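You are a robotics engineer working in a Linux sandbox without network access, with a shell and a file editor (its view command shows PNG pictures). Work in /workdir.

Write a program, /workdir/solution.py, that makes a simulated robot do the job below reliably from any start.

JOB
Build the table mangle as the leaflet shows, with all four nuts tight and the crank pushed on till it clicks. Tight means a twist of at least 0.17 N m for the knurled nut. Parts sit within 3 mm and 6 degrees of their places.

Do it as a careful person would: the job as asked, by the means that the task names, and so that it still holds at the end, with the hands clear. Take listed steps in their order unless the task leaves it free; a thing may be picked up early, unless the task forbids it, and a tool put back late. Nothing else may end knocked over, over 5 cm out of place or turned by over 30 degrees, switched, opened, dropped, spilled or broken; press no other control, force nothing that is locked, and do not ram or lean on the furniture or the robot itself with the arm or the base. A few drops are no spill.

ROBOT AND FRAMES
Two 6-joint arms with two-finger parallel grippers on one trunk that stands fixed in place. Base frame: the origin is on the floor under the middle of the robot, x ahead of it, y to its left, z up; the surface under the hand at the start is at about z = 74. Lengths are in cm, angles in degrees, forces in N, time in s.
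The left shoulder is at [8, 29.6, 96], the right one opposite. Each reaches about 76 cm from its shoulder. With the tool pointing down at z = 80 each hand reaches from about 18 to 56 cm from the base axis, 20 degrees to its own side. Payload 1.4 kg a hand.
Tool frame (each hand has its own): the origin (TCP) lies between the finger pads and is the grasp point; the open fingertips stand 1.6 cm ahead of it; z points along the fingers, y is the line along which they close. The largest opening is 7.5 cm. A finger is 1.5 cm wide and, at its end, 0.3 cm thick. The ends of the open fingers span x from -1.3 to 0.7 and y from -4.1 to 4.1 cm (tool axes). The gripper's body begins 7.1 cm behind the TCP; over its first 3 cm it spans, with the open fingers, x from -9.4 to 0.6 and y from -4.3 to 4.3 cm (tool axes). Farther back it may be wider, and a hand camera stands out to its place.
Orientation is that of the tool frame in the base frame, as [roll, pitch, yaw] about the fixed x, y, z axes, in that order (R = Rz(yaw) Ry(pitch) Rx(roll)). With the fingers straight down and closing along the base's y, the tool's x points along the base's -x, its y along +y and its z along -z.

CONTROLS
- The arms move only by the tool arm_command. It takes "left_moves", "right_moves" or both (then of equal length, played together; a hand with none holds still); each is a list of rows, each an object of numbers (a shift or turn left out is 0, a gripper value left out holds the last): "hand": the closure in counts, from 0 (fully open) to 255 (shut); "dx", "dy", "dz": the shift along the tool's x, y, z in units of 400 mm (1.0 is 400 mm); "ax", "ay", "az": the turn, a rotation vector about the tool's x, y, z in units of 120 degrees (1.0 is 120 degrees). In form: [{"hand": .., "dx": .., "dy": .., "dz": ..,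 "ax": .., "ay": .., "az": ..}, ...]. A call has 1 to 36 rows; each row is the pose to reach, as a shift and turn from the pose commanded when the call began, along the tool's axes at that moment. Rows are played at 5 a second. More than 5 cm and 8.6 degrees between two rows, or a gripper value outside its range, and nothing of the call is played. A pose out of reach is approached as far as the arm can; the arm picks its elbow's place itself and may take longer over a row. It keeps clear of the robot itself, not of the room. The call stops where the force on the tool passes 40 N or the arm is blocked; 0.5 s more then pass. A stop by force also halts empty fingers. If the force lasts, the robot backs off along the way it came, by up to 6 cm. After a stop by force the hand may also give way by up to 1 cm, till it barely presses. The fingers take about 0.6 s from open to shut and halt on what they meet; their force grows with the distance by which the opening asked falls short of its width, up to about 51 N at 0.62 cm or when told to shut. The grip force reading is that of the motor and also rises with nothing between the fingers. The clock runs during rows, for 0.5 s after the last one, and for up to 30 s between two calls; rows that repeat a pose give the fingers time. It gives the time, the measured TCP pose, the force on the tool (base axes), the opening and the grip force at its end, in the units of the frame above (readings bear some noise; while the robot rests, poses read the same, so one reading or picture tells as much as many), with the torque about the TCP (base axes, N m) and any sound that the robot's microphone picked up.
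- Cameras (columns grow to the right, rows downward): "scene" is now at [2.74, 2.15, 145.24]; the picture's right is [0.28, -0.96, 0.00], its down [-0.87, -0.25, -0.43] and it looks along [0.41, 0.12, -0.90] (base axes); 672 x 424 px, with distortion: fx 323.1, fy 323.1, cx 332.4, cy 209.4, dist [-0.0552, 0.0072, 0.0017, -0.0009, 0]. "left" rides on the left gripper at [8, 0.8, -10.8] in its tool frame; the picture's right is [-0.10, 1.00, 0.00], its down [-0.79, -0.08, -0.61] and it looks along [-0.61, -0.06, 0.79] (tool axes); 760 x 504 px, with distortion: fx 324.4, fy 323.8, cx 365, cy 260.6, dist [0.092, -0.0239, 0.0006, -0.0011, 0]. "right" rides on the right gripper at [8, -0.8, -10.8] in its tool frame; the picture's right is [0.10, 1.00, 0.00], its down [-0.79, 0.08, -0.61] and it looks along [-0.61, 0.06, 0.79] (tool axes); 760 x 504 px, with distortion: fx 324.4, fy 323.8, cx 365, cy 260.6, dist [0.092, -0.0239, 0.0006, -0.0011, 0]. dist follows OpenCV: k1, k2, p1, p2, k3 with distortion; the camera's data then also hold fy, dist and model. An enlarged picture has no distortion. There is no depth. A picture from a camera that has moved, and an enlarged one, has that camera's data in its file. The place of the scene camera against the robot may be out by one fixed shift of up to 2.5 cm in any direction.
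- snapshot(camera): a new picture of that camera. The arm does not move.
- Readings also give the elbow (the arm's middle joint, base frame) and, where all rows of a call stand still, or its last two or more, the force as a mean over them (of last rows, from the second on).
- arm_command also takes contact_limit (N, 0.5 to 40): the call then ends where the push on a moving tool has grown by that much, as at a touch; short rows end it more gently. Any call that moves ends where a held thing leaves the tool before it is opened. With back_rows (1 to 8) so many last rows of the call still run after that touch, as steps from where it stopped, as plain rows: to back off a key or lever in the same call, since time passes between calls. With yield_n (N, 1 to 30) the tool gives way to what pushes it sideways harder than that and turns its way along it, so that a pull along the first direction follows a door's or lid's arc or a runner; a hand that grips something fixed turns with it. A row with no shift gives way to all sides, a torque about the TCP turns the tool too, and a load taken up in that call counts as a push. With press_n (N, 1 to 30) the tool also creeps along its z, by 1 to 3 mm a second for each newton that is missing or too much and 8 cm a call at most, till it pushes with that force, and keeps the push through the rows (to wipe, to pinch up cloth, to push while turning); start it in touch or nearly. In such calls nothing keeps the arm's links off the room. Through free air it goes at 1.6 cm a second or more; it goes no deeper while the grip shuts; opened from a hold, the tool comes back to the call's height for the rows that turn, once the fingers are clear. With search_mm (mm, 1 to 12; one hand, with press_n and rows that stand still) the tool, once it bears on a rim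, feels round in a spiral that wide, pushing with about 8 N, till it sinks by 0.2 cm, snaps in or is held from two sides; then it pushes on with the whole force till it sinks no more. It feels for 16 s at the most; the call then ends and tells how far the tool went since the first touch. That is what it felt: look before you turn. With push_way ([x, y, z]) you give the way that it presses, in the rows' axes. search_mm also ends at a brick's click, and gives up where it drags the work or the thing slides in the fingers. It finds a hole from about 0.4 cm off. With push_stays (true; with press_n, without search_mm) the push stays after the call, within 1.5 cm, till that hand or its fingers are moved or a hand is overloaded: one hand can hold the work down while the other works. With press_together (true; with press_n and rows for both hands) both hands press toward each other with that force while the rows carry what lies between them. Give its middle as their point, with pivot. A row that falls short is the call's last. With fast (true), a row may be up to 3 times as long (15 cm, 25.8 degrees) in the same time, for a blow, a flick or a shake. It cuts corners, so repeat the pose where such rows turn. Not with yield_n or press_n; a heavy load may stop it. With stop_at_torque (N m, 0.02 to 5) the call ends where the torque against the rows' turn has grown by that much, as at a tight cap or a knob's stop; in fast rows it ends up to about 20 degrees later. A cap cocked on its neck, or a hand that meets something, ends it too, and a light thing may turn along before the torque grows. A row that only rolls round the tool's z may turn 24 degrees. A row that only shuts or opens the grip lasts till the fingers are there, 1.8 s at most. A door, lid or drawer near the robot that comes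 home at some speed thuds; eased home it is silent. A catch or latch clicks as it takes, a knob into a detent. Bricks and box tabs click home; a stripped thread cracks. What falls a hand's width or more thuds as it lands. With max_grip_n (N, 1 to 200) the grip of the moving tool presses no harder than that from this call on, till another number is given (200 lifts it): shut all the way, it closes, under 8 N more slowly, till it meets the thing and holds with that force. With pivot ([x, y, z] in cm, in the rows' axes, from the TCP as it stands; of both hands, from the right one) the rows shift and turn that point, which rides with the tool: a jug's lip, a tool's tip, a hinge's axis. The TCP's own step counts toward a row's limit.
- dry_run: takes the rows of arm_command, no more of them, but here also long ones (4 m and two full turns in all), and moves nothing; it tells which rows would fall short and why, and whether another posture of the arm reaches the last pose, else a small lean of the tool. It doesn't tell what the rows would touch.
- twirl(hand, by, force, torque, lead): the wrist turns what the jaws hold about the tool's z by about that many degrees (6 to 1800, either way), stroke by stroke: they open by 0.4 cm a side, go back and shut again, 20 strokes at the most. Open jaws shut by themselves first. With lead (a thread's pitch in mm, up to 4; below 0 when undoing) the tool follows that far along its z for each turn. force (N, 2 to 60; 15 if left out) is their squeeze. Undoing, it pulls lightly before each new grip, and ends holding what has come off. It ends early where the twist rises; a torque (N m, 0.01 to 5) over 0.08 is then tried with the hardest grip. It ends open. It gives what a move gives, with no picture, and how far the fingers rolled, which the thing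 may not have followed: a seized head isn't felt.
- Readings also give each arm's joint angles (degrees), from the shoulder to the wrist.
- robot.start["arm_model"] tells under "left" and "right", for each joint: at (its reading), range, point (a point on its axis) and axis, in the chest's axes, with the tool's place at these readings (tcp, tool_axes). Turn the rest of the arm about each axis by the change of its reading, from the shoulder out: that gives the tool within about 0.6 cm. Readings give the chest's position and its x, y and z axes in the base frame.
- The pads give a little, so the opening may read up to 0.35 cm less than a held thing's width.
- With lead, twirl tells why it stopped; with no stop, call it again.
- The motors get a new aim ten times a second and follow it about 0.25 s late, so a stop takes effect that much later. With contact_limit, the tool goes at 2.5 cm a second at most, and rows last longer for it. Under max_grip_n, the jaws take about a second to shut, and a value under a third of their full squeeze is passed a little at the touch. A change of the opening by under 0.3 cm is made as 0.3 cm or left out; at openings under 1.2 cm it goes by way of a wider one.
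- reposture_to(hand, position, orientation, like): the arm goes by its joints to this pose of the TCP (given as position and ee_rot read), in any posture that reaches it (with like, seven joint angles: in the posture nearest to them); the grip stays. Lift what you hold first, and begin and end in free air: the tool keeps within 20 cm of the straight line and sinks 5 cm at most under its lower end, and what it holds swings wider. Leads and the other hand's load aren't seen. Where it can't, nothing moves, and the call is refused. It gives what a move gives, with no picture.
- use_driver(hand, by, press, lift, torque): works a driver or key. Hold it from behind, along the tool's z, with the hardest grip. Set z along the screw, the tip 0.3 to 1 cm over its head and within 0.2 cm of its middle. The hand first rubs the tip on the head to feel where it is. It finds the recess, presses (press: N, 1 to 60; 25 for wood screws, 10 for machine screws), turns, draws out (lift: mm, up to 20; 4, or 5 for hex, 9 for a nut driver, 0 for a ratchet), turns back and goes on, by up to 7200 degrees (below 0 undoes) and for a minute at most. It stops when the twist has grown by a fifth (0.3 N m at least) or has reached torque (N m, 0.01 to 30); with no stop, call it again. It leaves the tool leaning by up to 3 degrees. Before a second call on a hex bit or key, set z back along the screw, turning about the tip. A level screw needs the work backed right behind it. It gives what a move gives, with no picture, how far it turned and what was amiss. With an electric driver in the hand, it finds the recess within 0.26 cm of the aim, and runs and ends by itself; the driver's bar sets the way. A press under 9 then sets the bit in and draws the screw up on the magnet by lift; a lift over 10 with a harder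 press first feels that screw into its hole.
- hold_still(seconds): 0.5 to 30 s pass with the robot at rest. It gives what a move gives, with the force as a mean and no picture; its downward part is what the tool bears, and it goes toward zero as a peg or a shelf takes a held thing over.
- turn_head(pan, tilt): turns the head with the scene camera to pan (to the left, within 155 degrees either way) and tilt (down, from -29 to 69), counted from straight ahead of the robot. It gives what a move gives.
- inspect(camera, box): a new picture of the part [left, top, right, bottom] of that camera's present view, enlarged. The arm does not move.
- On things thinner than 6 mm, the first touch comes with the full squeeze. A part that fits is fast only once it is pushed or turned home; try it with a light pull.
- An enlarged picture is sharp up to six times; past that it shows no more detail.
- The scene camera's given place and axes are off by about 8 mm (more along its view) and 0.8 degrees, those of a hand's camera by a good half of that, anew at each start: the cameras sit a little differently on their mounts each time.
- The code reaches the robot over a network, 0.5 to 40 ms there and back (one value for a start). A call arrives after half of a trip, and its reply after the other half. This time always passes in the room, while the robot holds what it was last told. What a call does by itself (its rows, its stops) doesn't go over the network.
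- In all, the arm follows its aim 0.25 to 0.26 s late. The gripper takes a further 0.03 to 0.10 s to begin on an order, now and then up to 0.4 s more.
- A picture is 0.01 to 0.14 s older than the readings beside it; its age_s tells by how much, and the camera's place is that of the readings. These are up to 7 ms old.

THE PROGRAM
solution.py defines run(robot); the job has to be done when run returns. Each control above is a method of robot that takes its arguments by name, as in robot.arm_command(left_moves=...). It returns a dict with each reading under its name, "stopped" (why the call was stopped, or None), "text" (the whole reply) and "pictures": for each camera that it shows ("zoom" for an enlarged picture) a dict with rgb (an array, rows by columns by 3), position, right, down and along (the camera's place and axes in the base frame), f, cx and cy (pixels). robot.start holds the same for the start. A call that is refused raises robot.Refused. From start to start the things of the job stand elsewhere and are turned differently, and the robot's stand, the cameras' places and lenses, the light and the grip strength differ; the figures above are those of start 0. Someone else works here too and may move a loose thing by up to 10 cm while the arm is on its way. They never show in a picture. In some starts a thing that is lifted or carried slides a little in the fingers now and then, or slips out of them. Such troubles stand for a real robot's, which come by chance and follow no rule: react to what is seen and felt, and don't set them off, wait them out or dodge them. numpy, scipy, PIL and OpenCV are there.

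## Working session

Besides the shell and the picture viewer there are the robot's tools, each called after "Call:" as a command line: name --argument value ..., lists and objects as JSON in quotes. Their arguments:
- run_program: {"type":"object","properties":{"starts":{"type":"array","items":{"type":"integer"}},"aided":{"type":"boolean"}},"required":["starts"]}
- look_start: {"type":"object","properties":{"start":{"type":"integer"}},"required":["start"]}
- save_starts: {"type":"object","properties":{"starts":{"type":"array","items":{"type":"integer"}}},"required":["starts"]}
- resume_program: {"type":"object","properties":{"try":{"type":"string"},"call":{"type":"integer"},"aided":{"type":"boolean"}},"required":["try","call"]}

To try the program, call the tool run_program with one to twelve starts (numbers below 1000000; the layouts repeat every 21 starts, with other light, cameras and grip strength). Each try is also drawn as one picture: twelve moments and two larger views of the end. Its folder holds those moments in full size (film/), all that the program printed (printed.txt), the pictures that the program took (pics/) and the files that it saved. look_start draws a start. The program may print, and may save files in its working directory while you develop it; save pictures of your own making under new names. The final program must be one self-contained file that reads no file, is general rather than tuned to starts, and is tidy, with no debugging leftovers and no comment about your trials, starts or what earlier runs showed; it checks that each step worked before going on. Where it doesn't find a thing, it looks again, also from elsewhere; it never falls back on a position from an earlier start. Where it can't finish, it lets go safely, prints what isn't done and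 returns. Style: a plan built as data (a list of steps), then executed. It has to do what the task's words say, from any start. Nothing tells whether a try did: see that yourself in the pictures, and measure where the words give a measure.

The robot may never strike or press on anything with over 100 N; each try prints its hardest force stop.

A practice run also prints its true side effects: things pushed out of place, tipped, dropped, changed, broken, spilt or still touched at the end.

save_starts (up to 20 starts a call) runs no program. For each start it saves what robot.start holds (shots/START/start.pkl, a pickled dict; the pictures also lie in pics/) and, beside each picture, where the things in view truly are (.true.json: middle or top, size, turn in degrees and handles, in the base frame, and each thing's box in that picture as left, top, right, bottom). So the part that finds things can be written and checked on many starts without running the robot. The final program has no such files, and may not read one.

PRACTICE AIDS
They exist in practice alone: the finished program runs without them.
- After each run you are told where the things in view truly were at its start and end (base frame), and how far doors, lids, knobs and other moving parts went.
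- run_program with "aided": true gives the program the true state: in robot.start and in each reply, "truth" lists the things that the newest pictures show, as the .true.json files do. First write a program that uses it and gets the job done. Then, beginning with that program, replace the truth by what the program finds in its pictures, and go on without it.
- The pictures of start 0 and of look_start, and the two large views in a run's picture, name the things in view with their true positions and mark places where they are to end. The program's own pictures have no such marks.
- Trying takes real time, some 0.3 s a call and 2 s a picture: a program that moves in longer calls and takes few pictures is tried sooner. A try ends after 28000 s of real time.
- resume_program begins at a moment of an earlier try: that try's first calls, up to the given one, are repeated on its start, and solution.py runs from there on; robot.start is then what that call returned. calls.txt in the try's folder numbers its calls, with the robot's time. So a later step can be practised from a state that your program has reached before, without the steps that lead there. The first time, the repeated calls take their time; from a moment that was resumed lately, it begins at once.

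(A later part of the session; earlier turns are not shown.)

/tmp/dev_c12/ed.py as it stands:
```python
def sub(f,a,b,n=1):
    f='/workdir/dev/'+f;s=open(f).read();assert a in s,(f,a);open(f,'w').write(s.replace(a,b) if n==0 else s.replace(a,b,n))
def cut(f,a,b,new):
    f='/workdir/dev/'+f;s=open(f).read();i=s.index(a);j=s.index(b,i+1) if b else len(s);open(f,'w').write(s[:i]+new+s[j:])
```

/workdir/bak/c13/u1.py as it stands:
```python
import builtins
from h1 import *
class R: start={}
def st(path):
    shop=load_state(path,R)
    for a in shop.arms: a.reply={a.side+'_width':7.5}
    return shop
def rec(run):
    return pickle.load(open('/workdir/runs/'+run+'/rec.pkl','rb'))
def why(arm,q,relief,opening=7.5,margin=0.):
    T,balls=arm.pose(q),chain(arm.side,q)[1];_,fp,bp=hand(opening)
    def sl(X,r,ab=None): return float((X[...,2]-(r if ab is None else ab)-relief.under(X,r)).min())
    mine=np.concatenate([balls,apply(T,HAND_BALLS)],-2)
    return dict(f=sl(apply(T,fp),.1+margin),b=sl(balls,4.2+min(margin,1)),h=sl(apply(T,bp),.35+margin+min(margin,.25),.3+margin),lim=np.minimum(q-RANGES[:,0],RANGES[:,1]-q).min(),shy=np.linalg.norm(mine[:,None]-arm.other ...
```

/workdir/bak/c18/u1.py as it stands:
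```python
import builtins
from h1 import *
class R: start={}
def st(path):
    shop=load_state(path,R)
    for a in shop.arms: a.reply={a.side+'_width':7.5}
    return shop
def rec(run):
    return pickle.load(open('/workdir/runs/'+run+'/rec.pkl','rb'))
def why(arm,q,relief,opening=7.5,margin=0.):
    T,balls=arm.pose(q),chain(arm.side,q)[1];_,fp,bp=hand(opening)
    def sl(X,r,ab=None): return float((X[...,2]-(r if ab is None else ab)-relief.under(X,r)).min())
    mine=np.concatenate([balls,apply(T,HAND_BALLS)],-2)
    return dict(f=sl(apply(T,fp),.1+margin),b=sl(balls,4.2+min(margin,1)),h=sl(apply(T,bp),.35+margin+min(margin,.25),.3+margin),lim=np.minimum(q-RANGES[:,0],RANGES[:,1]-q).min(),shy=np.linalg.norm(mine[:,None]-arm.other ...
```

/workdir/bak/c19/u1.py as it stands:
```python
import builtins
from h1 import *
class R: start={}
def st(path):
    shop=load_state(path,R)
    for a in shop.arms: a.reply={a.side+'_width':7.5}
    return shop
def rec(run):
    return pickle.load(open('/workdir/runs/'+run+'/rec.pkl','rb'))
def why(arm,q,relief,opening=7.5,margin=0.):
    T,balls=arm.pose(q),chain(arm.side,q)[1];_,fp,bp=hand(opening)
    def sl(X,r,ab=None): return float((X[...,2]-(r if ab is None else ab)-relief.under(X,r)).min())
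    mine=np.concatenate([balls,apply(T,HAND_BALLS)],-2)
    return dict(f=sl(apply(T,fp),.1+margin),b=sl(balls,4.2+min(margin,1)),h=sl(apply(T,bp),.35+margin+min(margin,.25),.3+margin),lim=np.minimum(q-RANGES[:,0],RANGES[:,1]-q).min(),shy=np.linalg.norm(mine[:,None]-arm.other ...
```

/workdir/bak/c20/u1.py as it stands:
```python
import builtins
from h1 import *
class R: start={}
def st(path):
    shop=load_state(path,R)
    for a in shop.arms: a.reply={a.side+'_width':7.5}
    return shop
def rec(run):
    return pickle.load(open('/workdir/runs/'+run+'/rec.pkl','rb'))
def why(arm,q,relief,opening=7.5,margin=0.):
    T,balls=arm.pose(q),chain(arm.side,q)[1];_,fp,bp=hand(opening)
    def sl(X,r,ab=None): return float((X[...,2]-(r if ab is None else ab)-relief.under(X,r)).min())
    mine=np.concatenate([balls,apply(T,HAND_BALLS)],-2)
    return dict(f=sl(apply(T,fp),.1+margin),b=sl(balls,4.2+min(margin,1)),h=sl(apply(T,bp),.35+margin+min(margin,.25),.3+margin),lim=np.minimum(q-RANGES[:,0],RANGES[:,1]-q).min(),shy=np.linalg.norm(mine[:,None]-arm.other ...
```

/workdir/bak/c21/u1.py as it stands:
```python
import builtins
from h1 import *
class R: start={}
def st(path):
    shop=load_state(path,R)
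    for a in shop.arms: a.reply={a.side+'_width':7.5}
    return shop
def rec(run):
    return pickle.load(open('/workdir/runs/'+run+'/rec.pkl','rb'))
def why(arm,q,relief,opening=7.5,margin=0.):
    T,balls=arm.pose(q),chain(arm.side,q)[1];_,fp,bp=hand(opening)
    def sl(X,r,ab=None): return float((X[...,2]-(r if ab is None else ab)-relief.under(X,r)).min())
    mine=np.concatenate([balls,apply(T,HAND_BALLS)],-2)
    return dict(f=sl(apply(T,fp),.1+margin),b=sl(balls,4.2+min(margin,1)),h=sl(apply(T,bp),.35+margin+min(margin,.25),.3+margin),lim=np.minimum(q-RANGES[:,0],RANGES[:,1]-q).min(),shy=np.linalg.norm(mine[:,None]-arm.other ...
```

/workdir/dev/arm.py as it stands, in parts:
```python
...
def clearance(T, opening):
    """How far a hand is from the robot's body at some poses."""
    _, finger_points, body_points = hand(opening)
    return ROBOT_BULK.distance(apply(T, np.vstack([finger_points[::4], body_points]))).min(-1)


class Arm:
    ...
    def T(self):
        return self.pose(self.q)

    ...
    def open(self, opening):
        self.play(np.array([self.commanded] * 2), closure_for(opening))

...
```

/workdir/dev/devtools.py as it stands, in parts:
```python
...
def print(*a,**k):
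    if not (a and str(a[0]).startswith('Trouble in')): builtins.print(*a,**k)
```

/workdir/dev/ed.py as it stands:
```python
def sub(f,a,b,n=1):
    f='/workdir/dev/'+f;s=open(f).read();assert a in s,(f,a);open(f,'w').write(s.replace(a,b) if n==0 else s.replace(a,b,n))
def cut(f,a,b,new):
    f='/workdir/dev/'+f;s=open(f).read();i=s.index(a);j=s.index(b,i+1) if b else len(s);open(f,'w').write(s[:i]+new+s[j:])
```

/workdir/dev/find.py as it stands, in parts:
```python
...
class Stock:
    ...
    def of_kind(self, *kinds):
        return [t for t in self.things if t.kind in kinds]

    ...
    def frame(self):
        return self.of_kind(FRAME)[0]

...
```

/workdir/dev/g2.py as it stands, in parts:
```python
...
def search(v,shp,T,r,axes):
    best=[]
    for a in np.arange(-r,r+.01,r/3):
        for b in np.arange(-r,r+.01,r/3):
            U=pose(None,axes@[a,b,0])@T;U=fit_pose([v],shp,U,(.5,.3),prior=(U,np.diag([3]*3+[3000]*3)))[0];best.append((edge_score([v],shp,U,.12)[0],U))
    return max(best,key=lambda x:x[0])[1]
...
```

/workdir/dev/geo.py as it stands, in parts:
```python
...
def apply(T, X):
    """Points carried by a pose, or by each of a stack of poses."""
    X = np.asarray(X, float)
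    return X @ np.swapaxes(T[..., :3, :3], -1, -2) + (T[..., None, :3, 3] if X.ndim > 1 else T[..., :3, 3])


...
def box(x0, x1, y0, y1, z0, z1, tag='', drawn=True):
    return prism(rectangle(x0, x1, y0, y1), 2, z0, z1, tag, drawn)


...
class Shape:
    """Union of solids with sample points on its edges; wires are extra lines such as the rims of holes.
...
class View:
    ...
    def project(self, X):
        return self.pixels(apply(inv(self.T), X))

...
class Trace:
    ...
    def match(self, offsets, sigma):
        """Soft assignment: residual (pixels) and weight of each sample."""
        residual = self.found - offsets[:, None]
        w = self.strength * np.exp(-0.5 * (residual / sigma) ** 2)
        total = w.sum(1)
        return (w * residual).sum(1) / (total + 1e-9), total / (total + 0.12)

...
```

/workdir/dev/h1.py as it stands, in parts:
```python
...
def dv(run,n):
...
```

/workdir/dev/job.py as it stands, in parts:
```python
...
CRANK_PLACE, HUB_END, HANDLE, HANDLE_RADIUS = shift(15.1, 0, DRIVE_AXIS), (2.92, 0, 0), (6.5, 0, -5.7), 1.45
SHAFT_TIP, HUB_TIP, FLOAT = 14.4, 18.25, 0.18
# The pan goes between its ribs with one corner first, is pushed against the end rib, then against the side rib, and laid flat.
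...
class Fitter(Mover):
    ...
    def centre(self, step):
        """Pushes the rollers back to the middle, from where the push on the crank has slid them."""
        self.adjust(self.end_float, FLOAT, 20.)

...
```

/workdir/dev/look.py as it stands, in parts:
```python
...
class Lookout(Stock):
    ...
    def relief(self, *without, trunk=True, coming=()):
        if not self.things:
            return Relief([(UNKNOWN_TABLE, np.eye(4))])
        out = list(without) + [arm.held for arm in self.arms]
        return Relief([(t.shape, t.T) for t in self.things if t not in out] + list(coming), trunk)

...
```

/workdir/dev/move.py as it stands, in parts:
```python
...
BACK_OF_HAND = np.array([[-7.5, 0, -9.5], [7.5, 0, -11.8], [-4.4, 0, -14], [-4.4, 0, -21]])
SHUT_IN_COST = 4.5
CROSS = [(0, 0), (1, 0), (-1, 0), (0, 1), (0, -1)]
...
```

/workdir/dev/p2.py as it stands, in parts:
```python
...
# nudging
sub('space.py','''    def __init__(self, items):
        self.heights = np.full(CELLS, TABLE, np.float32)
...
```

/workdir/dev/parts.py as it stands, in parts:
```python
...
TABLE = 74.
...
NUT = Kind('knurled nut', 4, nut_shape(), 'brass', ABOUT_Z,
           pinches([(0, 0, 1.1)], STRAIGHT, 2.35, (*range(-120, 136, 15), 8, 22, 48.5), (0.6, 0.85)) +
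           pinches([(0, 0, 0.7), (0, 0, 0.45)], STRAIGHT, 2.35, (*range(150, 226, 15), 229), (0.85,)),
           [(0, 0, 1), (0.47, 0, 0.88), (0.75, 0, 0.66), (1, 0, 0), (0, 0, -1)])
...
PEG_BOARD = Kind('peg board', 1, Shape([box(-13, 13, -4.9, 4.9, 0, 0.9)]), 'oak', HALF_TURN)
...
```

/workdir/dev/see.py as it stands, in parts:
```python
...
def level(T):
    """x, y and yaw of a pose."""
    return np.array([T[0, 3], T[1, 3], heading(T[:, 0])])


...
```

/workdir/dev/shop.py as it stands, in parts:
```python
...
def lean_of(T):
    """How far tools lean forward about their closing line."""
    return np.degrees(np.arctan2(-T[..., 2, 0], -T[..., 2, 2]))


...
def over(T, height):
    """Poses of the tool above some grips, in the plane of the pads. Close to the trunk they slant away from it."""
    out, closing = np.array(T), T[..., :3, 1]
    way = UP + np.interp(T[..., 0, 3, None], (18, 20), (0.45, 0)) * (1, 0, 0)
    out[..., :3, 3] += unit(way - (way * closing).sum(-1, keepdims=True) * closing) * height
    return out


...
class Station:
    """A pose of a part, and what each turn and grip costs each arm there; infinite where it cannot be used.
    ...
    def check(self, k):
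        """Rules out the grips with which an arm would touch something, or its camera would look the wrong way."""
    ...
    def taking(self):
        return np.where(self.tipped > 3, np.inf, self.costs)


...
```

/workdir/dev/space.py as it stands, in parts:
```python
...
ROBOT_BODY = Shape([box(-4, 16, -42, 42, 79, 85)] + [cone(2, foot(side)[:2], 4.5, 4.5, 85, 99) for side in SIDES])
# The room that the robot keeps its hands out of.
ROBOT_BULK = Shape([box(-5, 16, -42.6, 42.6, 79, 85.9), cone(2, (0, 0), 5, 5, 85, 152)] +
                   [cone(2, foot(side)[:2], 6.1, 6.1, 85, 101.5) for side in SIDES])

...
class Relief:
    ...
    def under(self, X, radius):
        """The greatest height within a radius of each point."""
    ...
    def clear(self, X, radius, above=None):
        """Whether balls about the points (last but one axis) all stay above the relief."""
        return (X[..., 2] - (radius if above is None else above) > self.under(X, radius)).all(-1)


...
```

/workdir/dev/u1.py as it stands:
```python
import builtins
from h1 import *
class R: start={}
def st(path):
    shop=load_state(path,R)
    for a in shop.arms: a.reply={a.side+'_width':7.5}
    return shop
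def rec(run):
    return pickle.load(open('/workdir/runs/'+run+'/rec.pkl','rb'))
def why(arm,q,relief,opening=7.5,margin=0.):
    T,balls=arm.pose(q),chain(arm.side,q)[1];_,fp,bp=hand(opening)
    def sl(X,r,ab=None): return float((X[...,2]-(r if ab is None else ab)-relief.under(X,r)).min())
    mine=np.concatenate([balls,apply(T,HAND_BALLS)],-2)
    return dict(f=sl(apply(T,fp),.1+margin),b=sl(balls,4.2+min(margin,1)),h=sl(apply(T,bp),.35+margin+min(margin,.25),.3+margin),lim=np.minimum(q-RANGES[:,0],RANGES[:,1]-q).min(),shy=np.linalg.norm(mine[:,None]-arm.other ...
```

```bash
cd /workdir/dev; export PYTHONPATH=.:$PYTHONPATH; cat > x2.py <<'EOF'
from u1 import *
import time
def best(shop,t,relief,spare=None):
    s=Station(t.kind,t.T,shop.arms,relief,spare=spare);t0=time.time()
    for k in range(2): s.check(k)
    c=s.taking();k,tu,g=np.unravel_index(np.argmin(c),c.shape);T=t.T@t.kind.turns[tu]@t.kind.grips[g]
    return round(float(c.min()),1),int(np.isfinite(c).sum()),int(k),round(float(lean_of(T))),T[:3,2].round(2),T[:3,0].round(2),clearance(np.array([over(T,h) for h in (0,1.5,3.5,6)]),2.35+(spare or 1.6)).round(1)
if __name__=='__main__':
  for name in ('map','17'):
    shop=st('058_start112/state_%s.pkl'%name);print(name,level(shop.frame.T),[t.centre.round(1) for t in shop.of_kind(NUT,PEG_BOARD)],level(shop.of_kind(PEG_BOARD)[0].T),shop.outline)
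    for t in shop.of_kind(NUT):
        if t.centre[0]<18:
            for sp in (1.6,1.1,0.7): print('  ',t.centre.round(2),sp,*best(shop,t,shop.relief(t),sp))
EOF
python3 x2.py; cd ..; W=150 ./L 058_start112 144 475 ' (sided|room|rest|side|rock|stroke|lower|ERR|small|drag|frame|missing|wiggle|held|align|twists|shut|ways) ' | cut -c1-130 | head -70;  W=150 ./L 058_start112 1318 1345 ' (sided|room|rest|side|rock|stroke|lower|ERR|drag|frame|wiggle|held|align|twists|shut|ways) '
```

```text
map [ 46.92  14.6  167.13] [array([ 23.4, -16.9,  74.5]), array([18.6,  2.3, 74.8]), array([ 34.3, -44.5,  74.8]), array([ 42.5, -31.6,  74.8]), array([16.7, -3.1, 74.8])] [ 23.36 -16.93  89.75] [[ 18.04 -49.65]
 [ 85.52 -49.87]
 [ 85.93  79.93]
 [ 18.44  80.14]]
   [16.67 -3.08 74.8 ] 1.6 inf 0 0 -120 [-0.87  0.01  0.5 ] [ 0.5  -0.    0.87] [3.2 1.8 1.2 2.2]
   [16.67 -3.08 74.8 ] 1.1 inf 0 0 -120 [-0.87  0.01  0.5 ] [ 0.5  -0.    0.87] [3.3 1.9 1.6 2.7]
   [16.67 -3.08 74.8 ] 0.7 inf 0 0 -120 [-0.87  0.01  0.5 ] [ 0.5  -0.    0.87] [3.2 1.8 1.2 2.2]
17 [  36.37   14.08 -103.76] [array([ 23.4, -16.9,  74.5]), array([42.2, 25.3, 95. ]), array([36.3,  1.1, 94.7]), array([16.7, -3.1, 74.8]), array([30.6,  2.4, 94.7])] [ 23.36 -16.93  89.75] [[ 18.04 -49.65]
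 [ 85.52 -49.87]
 [ 85.93  79.93]
 [ 18.44  80.14]]
   [16.67 -3.08 74.8 ] 1.6 inf 0 0 -120 [-0.87  0.01  0.5 ] [ 0.5  -0.    0.87] [3.2 1.8 1.2 2.2]
   [16.67 -3.08 74.8 ] 1.1 inf 0 0 -120 [-0.87  0.01  0.5 ] [ 0.5  -0.    0.87] [3.3 1.9 1.6 2.7]
   [16.67 -3.08 74.8 ] 0.7 inf 0 0 -120 [-0.87  0.01  0.5 ] [ 0.5  -0.    0.87] [3.2 1.8 1.2 2.2]
c144 STATE map t=280 real=407 cpu=91 MB=449
c144 STEP 0 set_up frame
c144 way [(2, -59, 12), (5, 135, 12), (2, -14, 2), (7, 180, 12)] []
c168 dragged [-1.32 -.62 -1.01]
c168 way [(5, 105, 8), (7, 165, 10), (5, 180, 8)] []
c193 dragged [-.40 -.39 -.74]
c193 way [(7, 165, 14), (5, 180, 8)] []
c193 legs nut 1 left leans -15.00 -15.00 [18.62 2.31 74.80] [22.00 66.00 74.00]
c197 refine nut .71 [-.03 -.04 .01] .09 #34
c197 collar True .09
c197 confirm nut .68 .99 knurled nut .70 .04
c197 collar True .09
c200 refine nut .27 [.03 .01 .02] .02 #35
c200 refine nut .27 [.03 -.34 0] .05 #36
c204 TROUBLE the nut is no longer where it was
c204 way [(7, 165, 14), (5, 180, 8)] []
c204 legs nut 1 left leans -15.00 -15.00 [18.70 2.36 74.80] [24.00 66.00 74.00]
c208 refine nut .69 [-.16 -.01 .01] .10 #38
c208 collar True .11
c208 confirm nut .65 .99 knurled nut .66 .03
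c208 collar True .09
c211 refine nut .54 [-.01 -.01 0] .02 #39
c213 gripped nut 2.21 57.40 [0 .09 0 -.12 -.25 .01]
c221 way [(7, 165, 14), (5, 180, 8)] []
c245 dragged [.49 1.45 -.33]
c245 way [(1, -90, 4), (7, 180, 4)] []
c255 REPLY arm_command {} t: 568.0 | stops so far: 1, the hardest at 41 N | stopped in row 13 (left hand): the force on the tool p
c261 dragged [.65 3.03 -4.46]
c261 way [(1, -120, 2), (5, 180, 8)] []
c278 dragged [.64 1.35 .24]
c278 way [(7, -149, 4), (4, 165, 4)] []
c296 dragged [.32 1.74 -1.55]
c296 way [(5, -165, 6)] []
c315 dragged [.14 1.86 1.13]
c315 way [(0, -135, 2)] []
c334 dragged [.53 .18 -1.18]
c334 way [(4, 165, 2)] []
c351 dragged [.09 .76 .11]
c351 way [(4, -59, 2)] []
c368 dragged [.27 1.17 .48]
c368 way [(5, -149, 2)] []
c385 dragged [.08 .81 -.57]
c385 way [(5, -30, 2)] []
c403 dragged [-.03 1.12 .18]
c403 way [(5, -149, 2)] []
c420 dragged [.18 .92 -.47]
c420 way [(4, -45, 2)] []
c437 dragged [.18 1.10 .78]
c437 way [(1, -30, 2)] []
c456 dragged [-.52 .29 -1.15]
c456 way [(0, -165, 2)] []
c474 dragged [.51 -.35 -.37]
c474 way [] []
c474 crank end [36.37 13.72 -104.34] [.46 .67 .66] 1.00
c474 roller end 0 1.79
c474 crank end [36.37 13.72 75.66] [5.06 1.67 .45] 1.00
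c474 roller end 0 7.17
c475 STATE 0 t=1019 real=1213 cpu=268 MB=473
c475 STEP 1 fit drip pan
c475 legs drip pan 1 left leans -.26 0 [32.27 58.18 75.05] [36.37 13.72 75.40]
c1318 STATE 17 t=2433 real=3146 cpu=401 MB=565
c1318 STEP 18 fit nut
c1318 nudge nut left [1.04 3.86 0] [1.06 -2.12 1.44] [-.20 .31 -.93] False
c1323 refine nut 0 [0 0 0] 0 #402
c1323 confirm nut 0 0
c1327 nudged [.56 4.28 -.02] [.10 -3.50 6.20]
c1330 small
c1330 missing nut #403
c1330 TROUBLE no grip is to be had on the nut
c1331 REPLY dry_run {} every row is in reach
```

```bash
cd /workdir/dev; export PYTHONPATH=.:$PYTHONPATH; cat > e_25.py <<'EOF'
from ed import *
sub('space.py','''# The room that the robot keeps its hands out of.
ROBOT_BULK = Shape([box(-5, 16, -42.6, 42.6, 79, 85.9),''','''# The room that the robot keeps its hands out of.
TRUNK_BOTTOM, TRUNK_TOP = 79., 85.875
ROBOT_BULK = Shape([box(-5, 16, -42.6, 42.6, TRUNK_BOTTOM, TRUNK_TOP),''')
sub('space.py','''        """Whether balls about the points (last but one axis) all stay above the relief."""
        return (X[..., 2] - (radius if above is None else above) > self.under(X, radius)).all(-1)
''','''        """Whether balls about the points (last but one axis) all stay above the relief, or between the table and the trunk."""
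        z, heights = X[..., 2], self.under(X, radius)
        heights[(heights == TRUNK_TOP) & (z < TRUNK_BOTTOM - 1 - radius)] = TABLE
        return (z - (radius if above is None else above) > heights).all(-1)
''')
sub('job.py','SHAFT_TIP, HUB_TIP, FLOAT = 14.4, 18.25, 0.18','SHAFT_TIP, HUB_TIP, FLOAT = 14.4, 18.25, 0.16')
EOF
python3 e_25.py; cat > x3.py <<'EOF'
from x2 import *
for name in ('map','17'):
    shop=st('058_start112/state_%s.pkl'%name);t=[t for t in shop.of_kind(NUT) if t.centre[0]<18][0]
    print(np.unique(shop.relief().heights[shop.relief().heights>85.5],return_counts=True)[0][:0],(shop.relief().heights==TRUNK_TOP).sum())
    for x,y in ((17.1,-3.2),(16.9,-3.2),(16.67,-3.08),(16.4,-3.4),(15.5,0.2),(18.6,2.3)):
        t.T[:2,3]=x,y;print(name,x,y,*best(shop,t,shop.relief(t)))
EOF
python3 x3.py; grep -n "\.clear(" *.py | grep -E "^(arm|shop|move|job|look|find|see)\.py" | cut -c1-170
```

```text
[] 37239
map 17.1 -3.2 2.5 18 1 -30 [-0.48  0.13 -0.87] [-0.83  0.23  0.5 ] [1.4 1.3 1.3 2.3]
map 16.9 -3.2 2.7 19 0 -30 [-0.5   0.   -0.87] [-0.87  0.01  0.5 ] [1.6 1.5 1.8 2.8]
map 16.67 -3.08 2.5 13 0 -30 [-0.5   0.   -0.87] [-0.87  0.01  0.5 ] [1.5 1.3 1.4 2.4]
map 16.4 -3.4 3.3 13 0 -30 [-0.5   0.   -0.87] [-0.87  0.01  0.5 ] [1.5 1.3 1.2 2.2]
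map 15.5 0.2 inf 0 0 -120 [-0.87  0.01  0.5 ] [ 0.5  -0.    0.87] [3.2 1.8 0.4 1.1]
map 18.6 2.3 0.9 33 0 -15 [-0.25  0.07 -0.97] [-0.93  0.26  0.26] [1.8 2.  2.3 3. ]
[] 37239
17 17.1 -3.2 8.8 4 1 -30 [-0.43  0.25 -0.87] [-0.75  0.44  0.5 ] [0.8 0.7 0.7 1.5]
17 16.9 -3.2 15.5 2 0 -15 [-0.25  0.07 -0.97] [-0.93  0.26  0.26] [0.4 0.6 1.  2. ]
17 16.67 -3.08 7.5 1 0 -30 [-0.48  0.13 -0.87] [-0.83  0.23  0.5 ] [1.  1.  0.9 1.8]
17 16.4 -3.4 9.4 2 0 -30 [-0.48  0.13 -0.87] [-0.83  0.23  0.5 ] [0.9 0.9 0.7 1.7]
17 15.5 0.2 inf 0 0 -120 [-0.87  0.01  0.5 ] [ 0.5  -0.    0.87] [3.2 1.8 0.4 1.1]
17 18.6 2.3 7.1 2 0 -30 [-0.35  0.36 -0.87] [-0.61  0.62  0.5 ] [1.  1.1 1.2 1.5]
arm.py:125:        ok = (relief.clear(apply(T, finger_points), 0.1 + margin) & relief.clear(balls, 4.2 + min(margin, 1.)) &
arm.py:126:              relief.clear(apply(T, body_points), 0.35 + margin + min(margin, 0.25), 0.3 + margin) &
arm.py:129:            ok &= relief.clear(apply(T, load), max(0.2, margin), margin)
job.py:266:                    misfits.clear()
job.py:332:        clear = self.relief(*self.of_kind(*PARTS)).clear(apply(self.frame.T @ CRANK_PLACE @ np.array(ABOUT_X), CRANK.skin), 0.5, 0)
job.py:415:                cost = k + UNFIT * (step.kind is CRANK and not relief.clear(waiting, 0.6))
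shop.py:86:            costs += BLIND_COST / 2 * ~self.relief.clear(sights[:, 2:], 0.5, 0)
```

```bash
cd /workdir; sed -i 's/^SHUT_IN_COST = 4.5/SHUT_IN_COST = 3.5/' dev/move.py; X=' (sided|room|rest|side|rock|stroke|ERR|small|drag|frame|missing|held|twists|shut|ways|ends) '; W=140 ./L 058_start82 688 790 "$X" | head -48; echo; W=140 ./L 058_start74 1115 1140 "$X"; echo; W=140 ./L 058_start75 270 290 "$X"; echo; W=140 ./L 058_start68 1185 1202 "$X"
```

```text
c690 in? [-.40 .07 -.36 .23 -.76 .05]
c691 wiggle spring [-.11 .31 .03 1.44 -.15 -2.08] [3.60 -1.50 5.30]
c692 wiggle spring [-.11 -.33 .04 -1.57 -.20 2.24] [-3.10 -.90 3.70]
c698 fitted spring .46 [1.10 .05 -.11 -.10 -.01 0] #251
c698 verify .46 (-.11 1.10 .10)
c700 REPLY hold_still {'seconds': .5} t: 1112.8 | heard: thud
c703 fitted spring .34 [-1.52 .49 .04 .35 -.27 0] #254
c703 verify .34 (0.05 1.60 .45)
c708 fitted spring .25 [-1.58 -.06 .04 .22 .14 0] #257
c708 verify .25 (0.05 1.58 .26)
c714 TROUBLE the spring does not sit in its place
c729 TROUBLE the spring is out of reach
c760 legs spring 1 left leans 45.00 -44.85 [37.50 25.78 76.23] [44.72 39.16 90.42]
c764 refine spring .54 [-.02 .23 -.02] .69 #264
c767 refine spring .58 [0 0 0] .02 #265
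c769 gripped spring 1.64 53.80 [-.08 -.03 -.02 .20 -.31 .10]
c775 align spring 3.98 .21 [-.12 -.08 3.92 .01 -.02 .52] 
c780 align spring 1.55 .02 [.01 .01 1.58 .14 -.02 -.01] 
c781 lower .65 [-.07 -.03 .70 .11 .05 -.02] [-.10 .70 .60]
c782 lower -.12 [-.06 -.05 -.05 .06 .25 -.15] [.10 .40 1.40]
c785 in? [-.03 .02 -.01 -.02 .36 -.17]
c786 wiggle spring [.07 .29 .13 2.01 .07 1.33] [-6.00 -.40 0]
c787 wiggle spring [-.12 -.46 .16 -1.76 .15 -1.60] [5.60 3.40 -1.40]

c1116 STATE 19 t=2071 real=2857 cpu=267 MB=494
c1116 STEP 20 fit feed board
c1116 legs feed board 1 right leans 25.05 25.37 [44.47 -16.92 74.61] [46.99 14.41 82.84]
c1120 refine feed board .87 [.06 -.14 -.12] .19 #347
c1121 confirm feed board .88 .75
c1124 refine feed board .85 [0 -.02 -.04] .12 #348
c1126 gripped feed board 4.72 58.70 [.04 -.05 .01 .03 -.10 -.02]
c1133 align feed board 4.83 .75 [-.51 .34 4.51 .63 .36 .43] 
c1133 TROUBLE a straight move leaves the reach of the arm
c1134 REPLY dry_run {} every row is in reach

c270 in? [.08 -.10 0 -.40 -.26 -.06]
c278 pan .61 .61 [-.02 -.07 0 .17 -.33 -.20]
c278 fitted drip pan .61 [0 -.07 0 .01 0 -.06] #58
c278 verify .61 (0 .07 .06)
c279 STATE 1 t=606 real=778 cpu=147 MB=410
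c279 STEP 2 fit wood
c279 legs wood 1 left leans .01 -.01 [52.50 8.67 75.10] [33.42 8.44 87.38]
c284 refine wood .65 [1.61 -.46 .03] 1.04 #59
c284 confirm wood .63 1.00 wooden bearing .61 .03
c284 seat 2.20 4.85 9.08
c284 TROUBLE a straight move leaves the reach of the arm
c284 legs wood 1 right leans -6.20 -29.99 [22.35 -21.80 75.80] [33.41 8.44 88.08]
c287 refine wood .62 [-.16 .08 .04] .12 #60
c287 confirm wood .56 .92 wooden bearing .56 .09
c287 seat 2.20 14.84 18.77
c290 refine wood .73 [0 -.01 .02] .04 #61

c1186 refine feed board .77 [.20 -.23 -.14] .11 #382
c1187 confirm feed board .79 .75
c1190 refine feed board .77 [-.02 .06 -.06] .03 #383
c1192 gripped feed board 4.73 52.20 [.04 -.09 .01 -.05 .10 -.06]
c1199 align feed board 3.26 2.27 [.40 -.21 3.64 -.35 -5.85 .55] 
c1199 TROUBLE a straight move leaves the reach of the arm
c1200 REPLY dry_run {} every row is in reach
```

```bash
cd /workdir; X=' (sided|room|rest|side|rock|stroke|ERR|small|drag|frame|missing|held|twists|shut|ways|ends|refine|confirm) '; n=$(grep "STEP 22" runs/058_start73/log.txt | cut -d' ' -f1 | tr -d c); W=120 ./L 058_start73 $n 1745 "$X" | awk '/ lower /{k++; if(k%5) next} {print}' | head -64
```

```text
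c1385 STATE 21 t=2494 real=3501 cpu=344 MB=584
c1385 STEP 22 fit crank
c1385 legs crank 2 left leans 39.89 40 [59.61 52.67 75.30] [54.84 -8.28 75.28]
c1396 gripped crank 2.52 52.40 [.19 .01 .01 -.03 -.15 -.13]
c1404 legs crank 1 right leans 10 9.88 [52.00 -13.00 75.28] [32.37 -1.62 82.29]
c1417 gripped crank 2.52 51.90 [.19 -.04 .24 -.10 .11 .14]
c1422 align crank 4.27 .26 [4.45 .21 .10 .13 -.44 -.75] 
c1426 align crank 2.45 .07 [2.58 .17 .16 -.03 -.12 -.29] 
c1431 align crank 3.35 .19 [3.33 .23 -.10 .10 .45 -.29] 
c1435 align crank 2.45 .07 [2.44 -.08 .08 -.06 .09 .09] 
c1451 lower 1.55 [2.15 .20 -.07 -.46 .24 -1.39] [-2.10 -3.10 0]
c1460 align crank 3.37 .09 [3.43 .33 .11 .12 .09 -.33] 
c1464 align crank 2.45 .23 [2.46 -.06 .21 .19 -.30 .09] 
c1468 align crank 2.45 .02 [2.41 .02 -.11 .10 -.40 -.08] 
c1486 lower 1.55 [2.37 .31 -.10 -.35 .31 -1.81] [-1.90 -3.50 -1.80]
c1490 align crank 3.30 .39 [3.26 .33 -.02 .13 .29 .91] 
c1494 align crank 2.45 .06 [2.50 -.04 .14 -.13 0 .17] 
c1516 align crank 3.35 .35 [3.36 -.04 -.13 .32 -.10 1.57] 
c1520 align crank 2.45 .13 [2.37 -.07 .11 .09 -.24 .43] 
c1523 lower 1.55 [2.19 .19 -.08 -.33 .57 -1.18] [-1.80 -2.60 -1.90]
c1540 TROUBLE the crank does not go in
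c1541 REPLY dry_run {} every row is in reach
c1549 legs crank 1 right leans 10 10.04 [48.00 -11.00 75.28] [32.54 -1.41 82.30]
c1557 gripped crank 2.52 52.20 [.06 .10 -.08 0 .06 .15]
c1563 align crank 4.01 .35 [4.17 -.20 -.03 -.41 .31 -1.09] 
c1567 align crank 2.45 .23 [2.58 .11 .10 -.11 -.24 -.29] 
c1571 align crank 2.45 .05 [2.47 .09 .04 -.03 -.11 -.42] 
c1576 align crank 3.31 .58 [3.22 -.33 -.22 .54 .35 1.89] 
c1580 align crank 2.45 .05 [2.33 -.02 -.03 -.01 -.05 .21] 
c1581 lower 1.55 [2.22 .17 -.13 -.58 -.01 -1.53] [-1.50 -3.40 .90]
c1605 align crank 3.38 .87 [3.34 -.17 .12 .21 .08 3.84] 
c1611 align crank 2.45 .16 [2.43 -.05 .11 -.19 -.25 .32] 
c1615 align crank 2.45 .07 [2.41 -.03 -.01 .21 .20 .14] 
c1618 lower 1.55 [2.10 -.04 0 -.02 .42 -1.10] [-1.20 -2.60 1.30]
c1637 align crank 3.36 .25 [3.39 .33 .02 -.26 .37 .31] 
c1641 align crank 2.45 .19 [2.40 .01 .18 .02 -.35 .24] 
c1645 align crank 2.45 .03 [2.37 .02 .05 -.01 -.46 .24] 
c1653 lower 1.55 [2.28 .14 -.06 -.36 .45 -1.46] [-1.60 -3.00 0]
c1667 align crank 3.32 .58 [3.33 -.08 -.23 -.15 .43 1.58] 
c1671 align crank 2.45 .19 [2.37 .06 .09 .28 -.30 .16] 
c1675 align crank 2.45 .03 [2.39 .02 .05 .21 -.16 .14] 
c1688 lower 1.55 [2.14 -.02 -.03 -.20 .42 -.88] [-.30 -3.10 -.40]
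c1695 TROUBLE the crank does not go in
c1696 REPLY dry_run {} every row is in reach
c1704 legs crank 1 right leans 5.00 4.94 [46.00 -13.00 75.28] [32.54 -1.38 82.26]
c1712 gripped crank 2.52 51.60 [.08 .15 .04 .09 -.02 -.08]
c1718 align crank 3.30 .46 [2.79 .20 -.09 -1.00 .54 .24] 
c1722 align crank 2.45 .03 [2.41 .05 -.04 .06 -.20 -.28] 
c1728 align crank 3.43 .10 [3.46 .10 .01 .43 -.14 -.68] 
c1732 align crank 2.45 .10 [2.46 -.12 .06 .37 .21 -.03] 
c1734 lower .65 [.64 -.06 .10 .24 -.18 -.03] [.30 .30 -2.20]
c1737 in? [.40 -.04 0 .34 -.18 -.35]
c1741 fitted crank .36 [.55 .10 -.04 .01 1.65 -.48] #583
c1741 verify .36 (0.59 .17 1.72)
```

```bash
cd /workdir; python3 - <<'EOF'
import glob,re
for f in sorted(glob.glob('runs/05[2-8]*/log.txt')):
    k=None;n=0;legs=''
    for l in open(f):
        if 'STEP' in l: k=l.split('STEP')[1].split()[0]
        if k=='22' and ' lower 1.55' in l: n+=1
        if k=='22' and 'legs crank 1' in l: legs=l.split()[4]
    if n: print(f[5:17],n,legs,end=' | ')
EOF
echo; ./L 058_start73 1424 1468 | grep "#" | cut -c1-20,90-200 | head -30; cd dev; export PYTHONPATH=.; python3 - <<'EOF'
from u1 import *
import re
L=[l for l in open('/workdir/runs/058_start73/log.txt') if re.match(r'c(1435|1468|1732) (sided|frame)',l)]
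o=[]
for l in L:
    n=int(re.search(r'#(\d+)',l).group(1));v=dv('058_start73',n);F=v.items[0]
    uv=v.project(apply(F,np.array([[17.3,0,8.2]])))[0];r=int(3.6*v.f/np.linalg.norm(v.T[:3,3]-apply(F,(17.3,0,8.2))))
    im=cv2.getRectSubPix(cv2.imread('/workdir/runs/058_start73/dbg/%03d.jpg'%n),(2*r,2*r),tuple(map(float,uv)));o.append(cv2.resize(im,(420,420),interpolation=cv2.INTER_CUBIC))
cv2.imwrite('../pics/m.png',np.vstack([np.hstack(o[0::2]),np.hstack(o[1::2])]))
EOF
```

```text
052_start54/ 19 4.34 | 052_start58/ 1 1.24 | 052_start69/ 8 1.24 | 053_start102 40 4.59 | 053_start64/ 7 1.24 | 053_start66/ 7 1.23 | 053_start67/ 11 1.24 | 054_start105 37 4.66 | 054_start55/ 11 2.83 | 054_start57/ 8 1.24 | 054_start79/ 2 7.50 | 054_start93/ 3 2.15 | 055_start122 2 5.77 | 055_start20/ 3 1.26 | 058_start68/ 2 right | 058_start71/ 7 right | 058_start73/ 38 right | 058_start74/ 3 right | 058_start75/ 26 right | 058_start82/ 2 right | 
c1425 held crank .48
c1426 frame .54 [-.0
c1426 sided #457
c1430 held crank .49
c1431 frame .52 [.0259
c1431 sided #460
c1431 held crank .49
c1431 frame .52 [0 0
c1431 sided #463
c1434 held crank .49
c1435 frame .59 [-.0
c1435 sided #466
c1459 held crank .49
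c1460 frame .55 [.02#468
c1460 sided #469
c1460 held crank .49
c1460 frame .55 [0 0
c1460 sided #472
c1463 held crank .50
c1464 frame .57 [-.0
c1464 sided #475
c1467 held crank .49
c1468 frame .55 [-.0
c1468 sided #478Traceback (most recent call last):
  File "<stdin>", line 1, in <module>
  File "/workdir/dev/u1.py", line 2, in <module>
    from h1 import *
  File "/workdir/dev/h1.py", line 1, in <module>
    from devtools import *
  File "/workdir/dev/devtools.py", line 1, in <module>
    from job import *
  File "/workdir/dev/job.py", line 1, in <module>
    from move import *
  File "/workdir/dev/move.py", line 1, in <module>
    from shop import *
  File "/workdir/dev/shop.py", line 1, in <module>
    from look import *
  File "/workdir/dev/look.py", line 1, in <module>
    from find import *
  File "/workdir/dev/find.py", line 1, in <module>
    from see import *
  File "/workdir/dev/see.py", line 1, in <module>
    from arm import *
  File "/workdir/dev/arm.py", line 1, in <module>
    from space import *
  File "/workdir/dev/space.py", line 1, in <module>
    from parts import *
  File "/workdir/dev/parts.py", line 1, in <module>
    from kin import *
  File "/workdir/dev/kin.py", line 1, in <module>
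    from geo import *
  File "/workdir/dev/geo.py", line 3, in <module>
    import cv2
ModuleNotFoundError: No module named 'cv2'
```

View /workdir/pics/m.png

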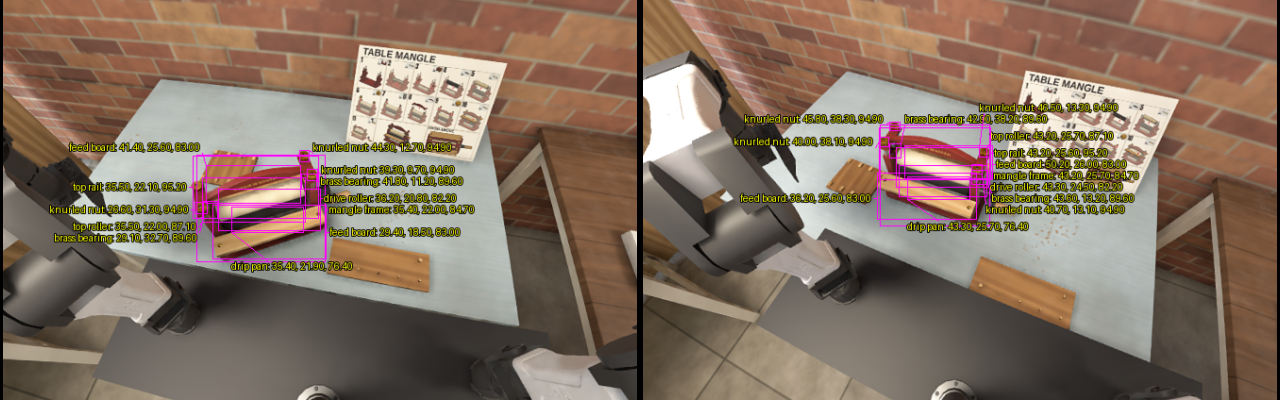

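```bash
cd /workdir/dev; export PYTHONPATH=.:$PYTHONPATH; rm -f ../pics/m.png; python3 - <<'EOF'
from u1 import *
import re
L=[l for l in open('/workdir/runs/058_start73/log.txt') if re.match(r'c(1435|1468|1732) (sided|frame)',l)]
o=[]
for l in L:
    n=int(re.search(r'#(\d+)',l).group(1));v=dv('058_start73',n);F=v.items[0]
    uv=v.project(apply(F,np.array([[17.3,0,8.2]])))[0];r=int(3.6*v.f/np.linalg.norm(v.T[:3,3]-apply(F,(17.3,0,8.2))))
    im=cv2.getRectSubPix(cv2.imread('/workdir/runs/058_start73/dbg/%03d.jpg'%n),(2*r,2*r),tuple(map(float,uv)));o.append(cv2.resize(im,(420,420),interpolation=cv2.INTER_CUBIC))
cv2.imwrite('../pics/m.png',np.vstack([np.hstack(o[0::2]),np.hstack(o[1::2])]))
for f in sorted(glob.glob('/workdir/runs/05[2-8]*/log.txt')):
    k=None;P=[]
    for l in open(f):
        if 'STEP' in l: k=l.split('STEP')[1].split()[0]
        if k=='22' and ' lower 1.55' in l: P.append([float(a) for a in re.findall(r'-?\d+\.\d+',l)[1:7]])
    if P:
        P=np.array(P);ok=P[:,0]<1.8
        print(f[14:26],'in',P[ok,:3].tolist(),'| x of misses',np.sort(P[~ok,0])[::max(1,len(P)//8)].tolist())
EOF
```

```text
052_start54/ in [[1.59, -0.03, -0.06]] | x of misses [1.94, 1.98, 2.03, 2.09, 2.1, 2.11, 2.13, 2.18, 2.2]
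052_start58/ in [[1.74, 0.12, -0.02]] | x of misses []
052_start69/ in [[1.64, 0.09, -0.18]] | x of misses [2.15, 2.24, 2.32, 2.34, 2.39, 2.4, 2.51]
053_start102 in [[1.64, 0.05, 0.02], [1.78, -0.0, 0.09], [1.71, 0.05, 0.09], [1.77, 0.03, -0.07], [1.62, 0.12, 0.09], [1.72, 0.03, -0.04], [1.72, 0.05, 0.12]] | x of misses [1.85, 2.04, 2.12, 2.21, 2.26, 2.28, 2.32]
053_start64/ in [[1.58, -0.12, -0.05]] | x of misses [1.92, 1.93, 1.94, 1.99, 2.06, 2.1]
053_start66/ in [[1.59, -0.05, 0.03]] | x of misses [1.91, 1.91, 1.91, 1.93, 1.97, 2.0]
053_start67/ in [[1.65, -0.06, 0.06]] | x of misses [2.13, 2.29, 2.36, 2.36, 2.38, 2.39, 2.43, 2.43, 2.45, 2.53]
054_start105 in [[1.56, 0.11, 0.05]] | x of misses [1.94, 2.07, 2.12, 2.15, 2.2, 2.22, 2.26, 2.28, 2.37]
054_start55/ in [[1.64, 0.01, -0.06]] | x of misses [2.05, 2.06, 2.17, 2.21, 2.22, 2.22, 2.25, 2.25, 2.26, 2.29]
054_start57/ in [[1.56, -0.04, -0.09]] | x of misses [1.94, 2.05, 2.22, 2.24, 2.25, 2.26, 2.38]
054_start79/ in [[1.76, 0.17, 0.0], [1.59, 0.04, -0.0]] | x of misses []
054_start93/ in [[1.79, 0.11, 0.02]] | x of misses [1.8, 1.82]
055_start122 in [[1.52, -0.09, 0.11], [1.53, 0.07, -0.07]] | x of misses []
055_start20/ in [[1.62, -0.02, 0.02]] | x of misses [2.03, 2.45]
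058_start68/ in [[1.77, 0.06, -0.06]] | x of misses [1.94]
058_start71/ in [[1.6, 0.01, -0.02]] | x of misses [2.13, 2.2, 2.21, 2.23, 2.24, 2.59]
058_start73/ in [[1.68, 0.02, -0.05], [1.54, 0.0, 0.03]] | x of misses [1.84, 2.14, 2.16, 2.21, 2.24, 2.26, 2.29, 2.31, 2.34]
058_start74/ in [[1.76, 0.08, -0.05]] | x of misses [2.19, 2.22]
058_start75/ in [[1.59, -0.03, 0.03]] | x of misses [1.84, 2.16, 2.18, 2.21, 2.26, 2.3, 2.31, 2.34, 2.48]
058_start82/ in [[1.79, -0.0, -0.14]] | x of misses [1.98]
```

View /workdir/pics/m.png

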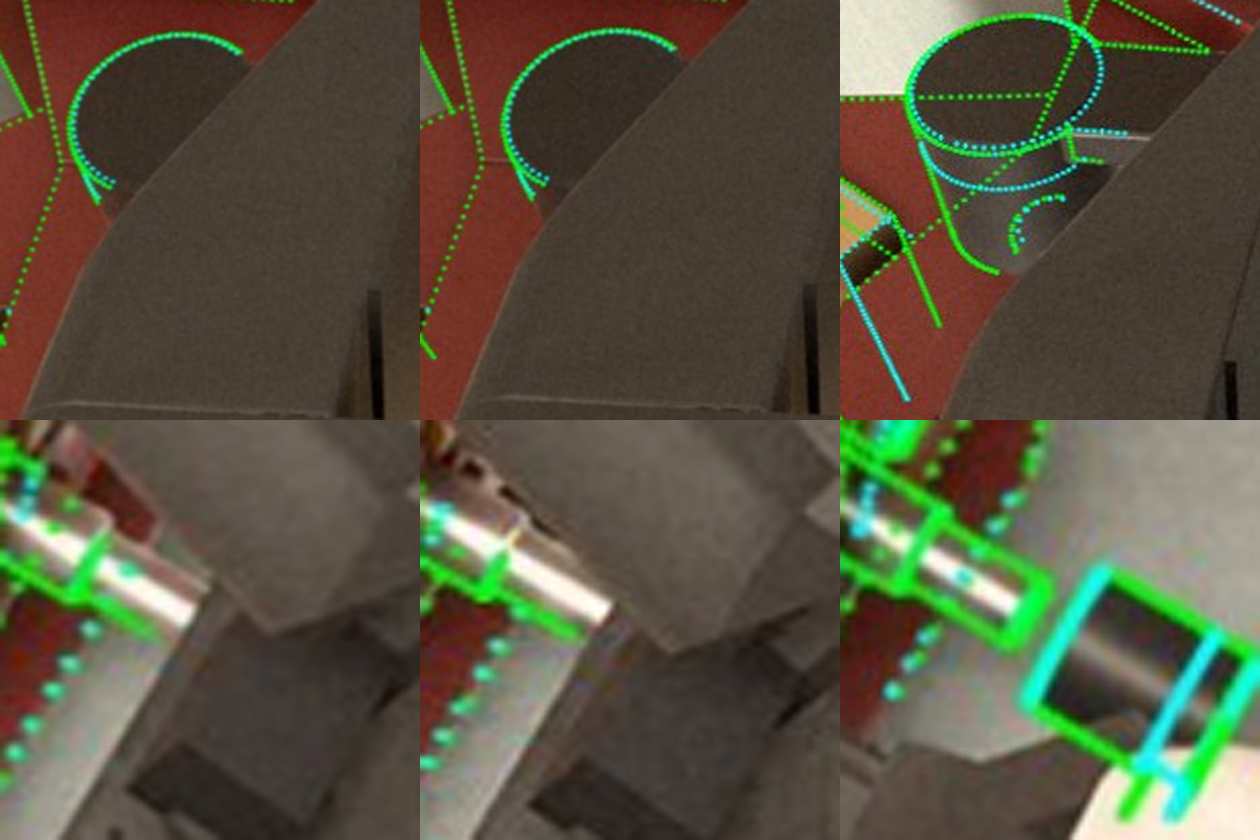

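```bash
cd /workdir/dev; ls; wc -l *.py | tail -30; head -30 ../solution.py; ls ../runs | tail -15
```

```text
__pycache__
a1.py
a2.py
a3.pkl
a3.py
a4.py
arm.py
build.py
c1.py
d1.py
d10.py
d2.py
d3.py
d4.py
d5.py
d6.py
d7.py
d8.py
d9.py
dbg.py
devtools.py
doc.txt
dryB.pkl
e1.py
e10.py
e11.py
e12.py
e13.py
e14.py
e15.py
e2.py
e3.py
e4.py
e5.py
e6.py
e7.py
e8.py
e9.py
e_20.py
e_21.py
e_22.py
e_23.py
e_24.py
e_25.py
ed.py
find.py
frame0.pkl
g1.py
g2.pkl
g2.py
geo.py
h1.py
job.py
k0.py
k1.py
kin.py
lib0.py
look.py
m1.py
m2.py
maps.py
mont.py
move.py
names.py
old
p1.py
p2.py
p3.py
p4.py
parts.py
parts0.py
q1.py
q10.py
q11.py
q12.py
q13.py
q14.py
q2.py
q3.py
q4.py
q5.py
q6.py
q7.py
q8.py
q9.py
s1.py
s2.py
s3.py
s4.py
s5.py
s6.py
see.py
shop.py
sight.pkl
space.py
t1.py
t10.py
t2.py
t3.py
t4.py
t5.py
t6.py
t7.py
t8.py
t9.py
t_dry.py
t_dry2.py
t_fall.py
t_map.py
t_q.py
t_rests.py
u1.py
u2.py
u3.py
u4.py
u5.py
u6.py
u7.py
u8.py
v1.py
v10.py
v11.py
v12.py
v2.py
v3.py
v4.py
v5.py
v6.py
v7.py
v8.py
v9.py
w1.py
w2.py
w3.py
x1.py
x1.txt
x2.py
x2.txt
x3.py
    17 t_map.py
    15 t_q.py
    14 t_rests.py
    14 u1.py
     6 u2.py
    25 u3.py
    31 u4.py
    18 u5.py
    18 u6.py
    19 u7.py
    23 u8.py
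    24 v1.py
    48 v10.py
    26 v11.py
     7 v12.py
    10 v2.py
     6 v3.py
     3 v4.py
    15 v5.py
    15 v6.py
    22 v7.py
    11 v8.py
     5 v9.py
     9 w1.py
    18 w2.py
    28 w3.py
    10 x1.py
    13 x2.py
     6 x3.py
  6118 total
import builtins
import copy
import math
import pickle,time,os,traceback,io,json
from contextlib import suppress
from functools import lru_cache, reduce
import cv2
import numpy as np
from scipy.linalg import block_diag
from scipy.optimize import least_squares
from scipy.spatial.transform import Rotation


# ---------------------------------------------------------------- poses

def unit(v):
    v = np.asarray(v, float)
    return v / np.maximum(np.linalg.norm(v, axis=-1, keepdims=True), 1e-12)


def rot(v):
    return cv2.Rodrigues(np.array(v, float))[0]


def rvec(R):
    return Rotation.from_matrix(R[..., :3, :3]).as_rotvec()


def pose(R=None, p=(0, 0, 0)):
    T = np.eye(4)
055_start70
055_start77
055_start86
055_start90
056_start0
057_start111
057_start91
057_start98
058_start112
058_start68
058_start71
058_start73
058_start74
058_start75
058_start82
```

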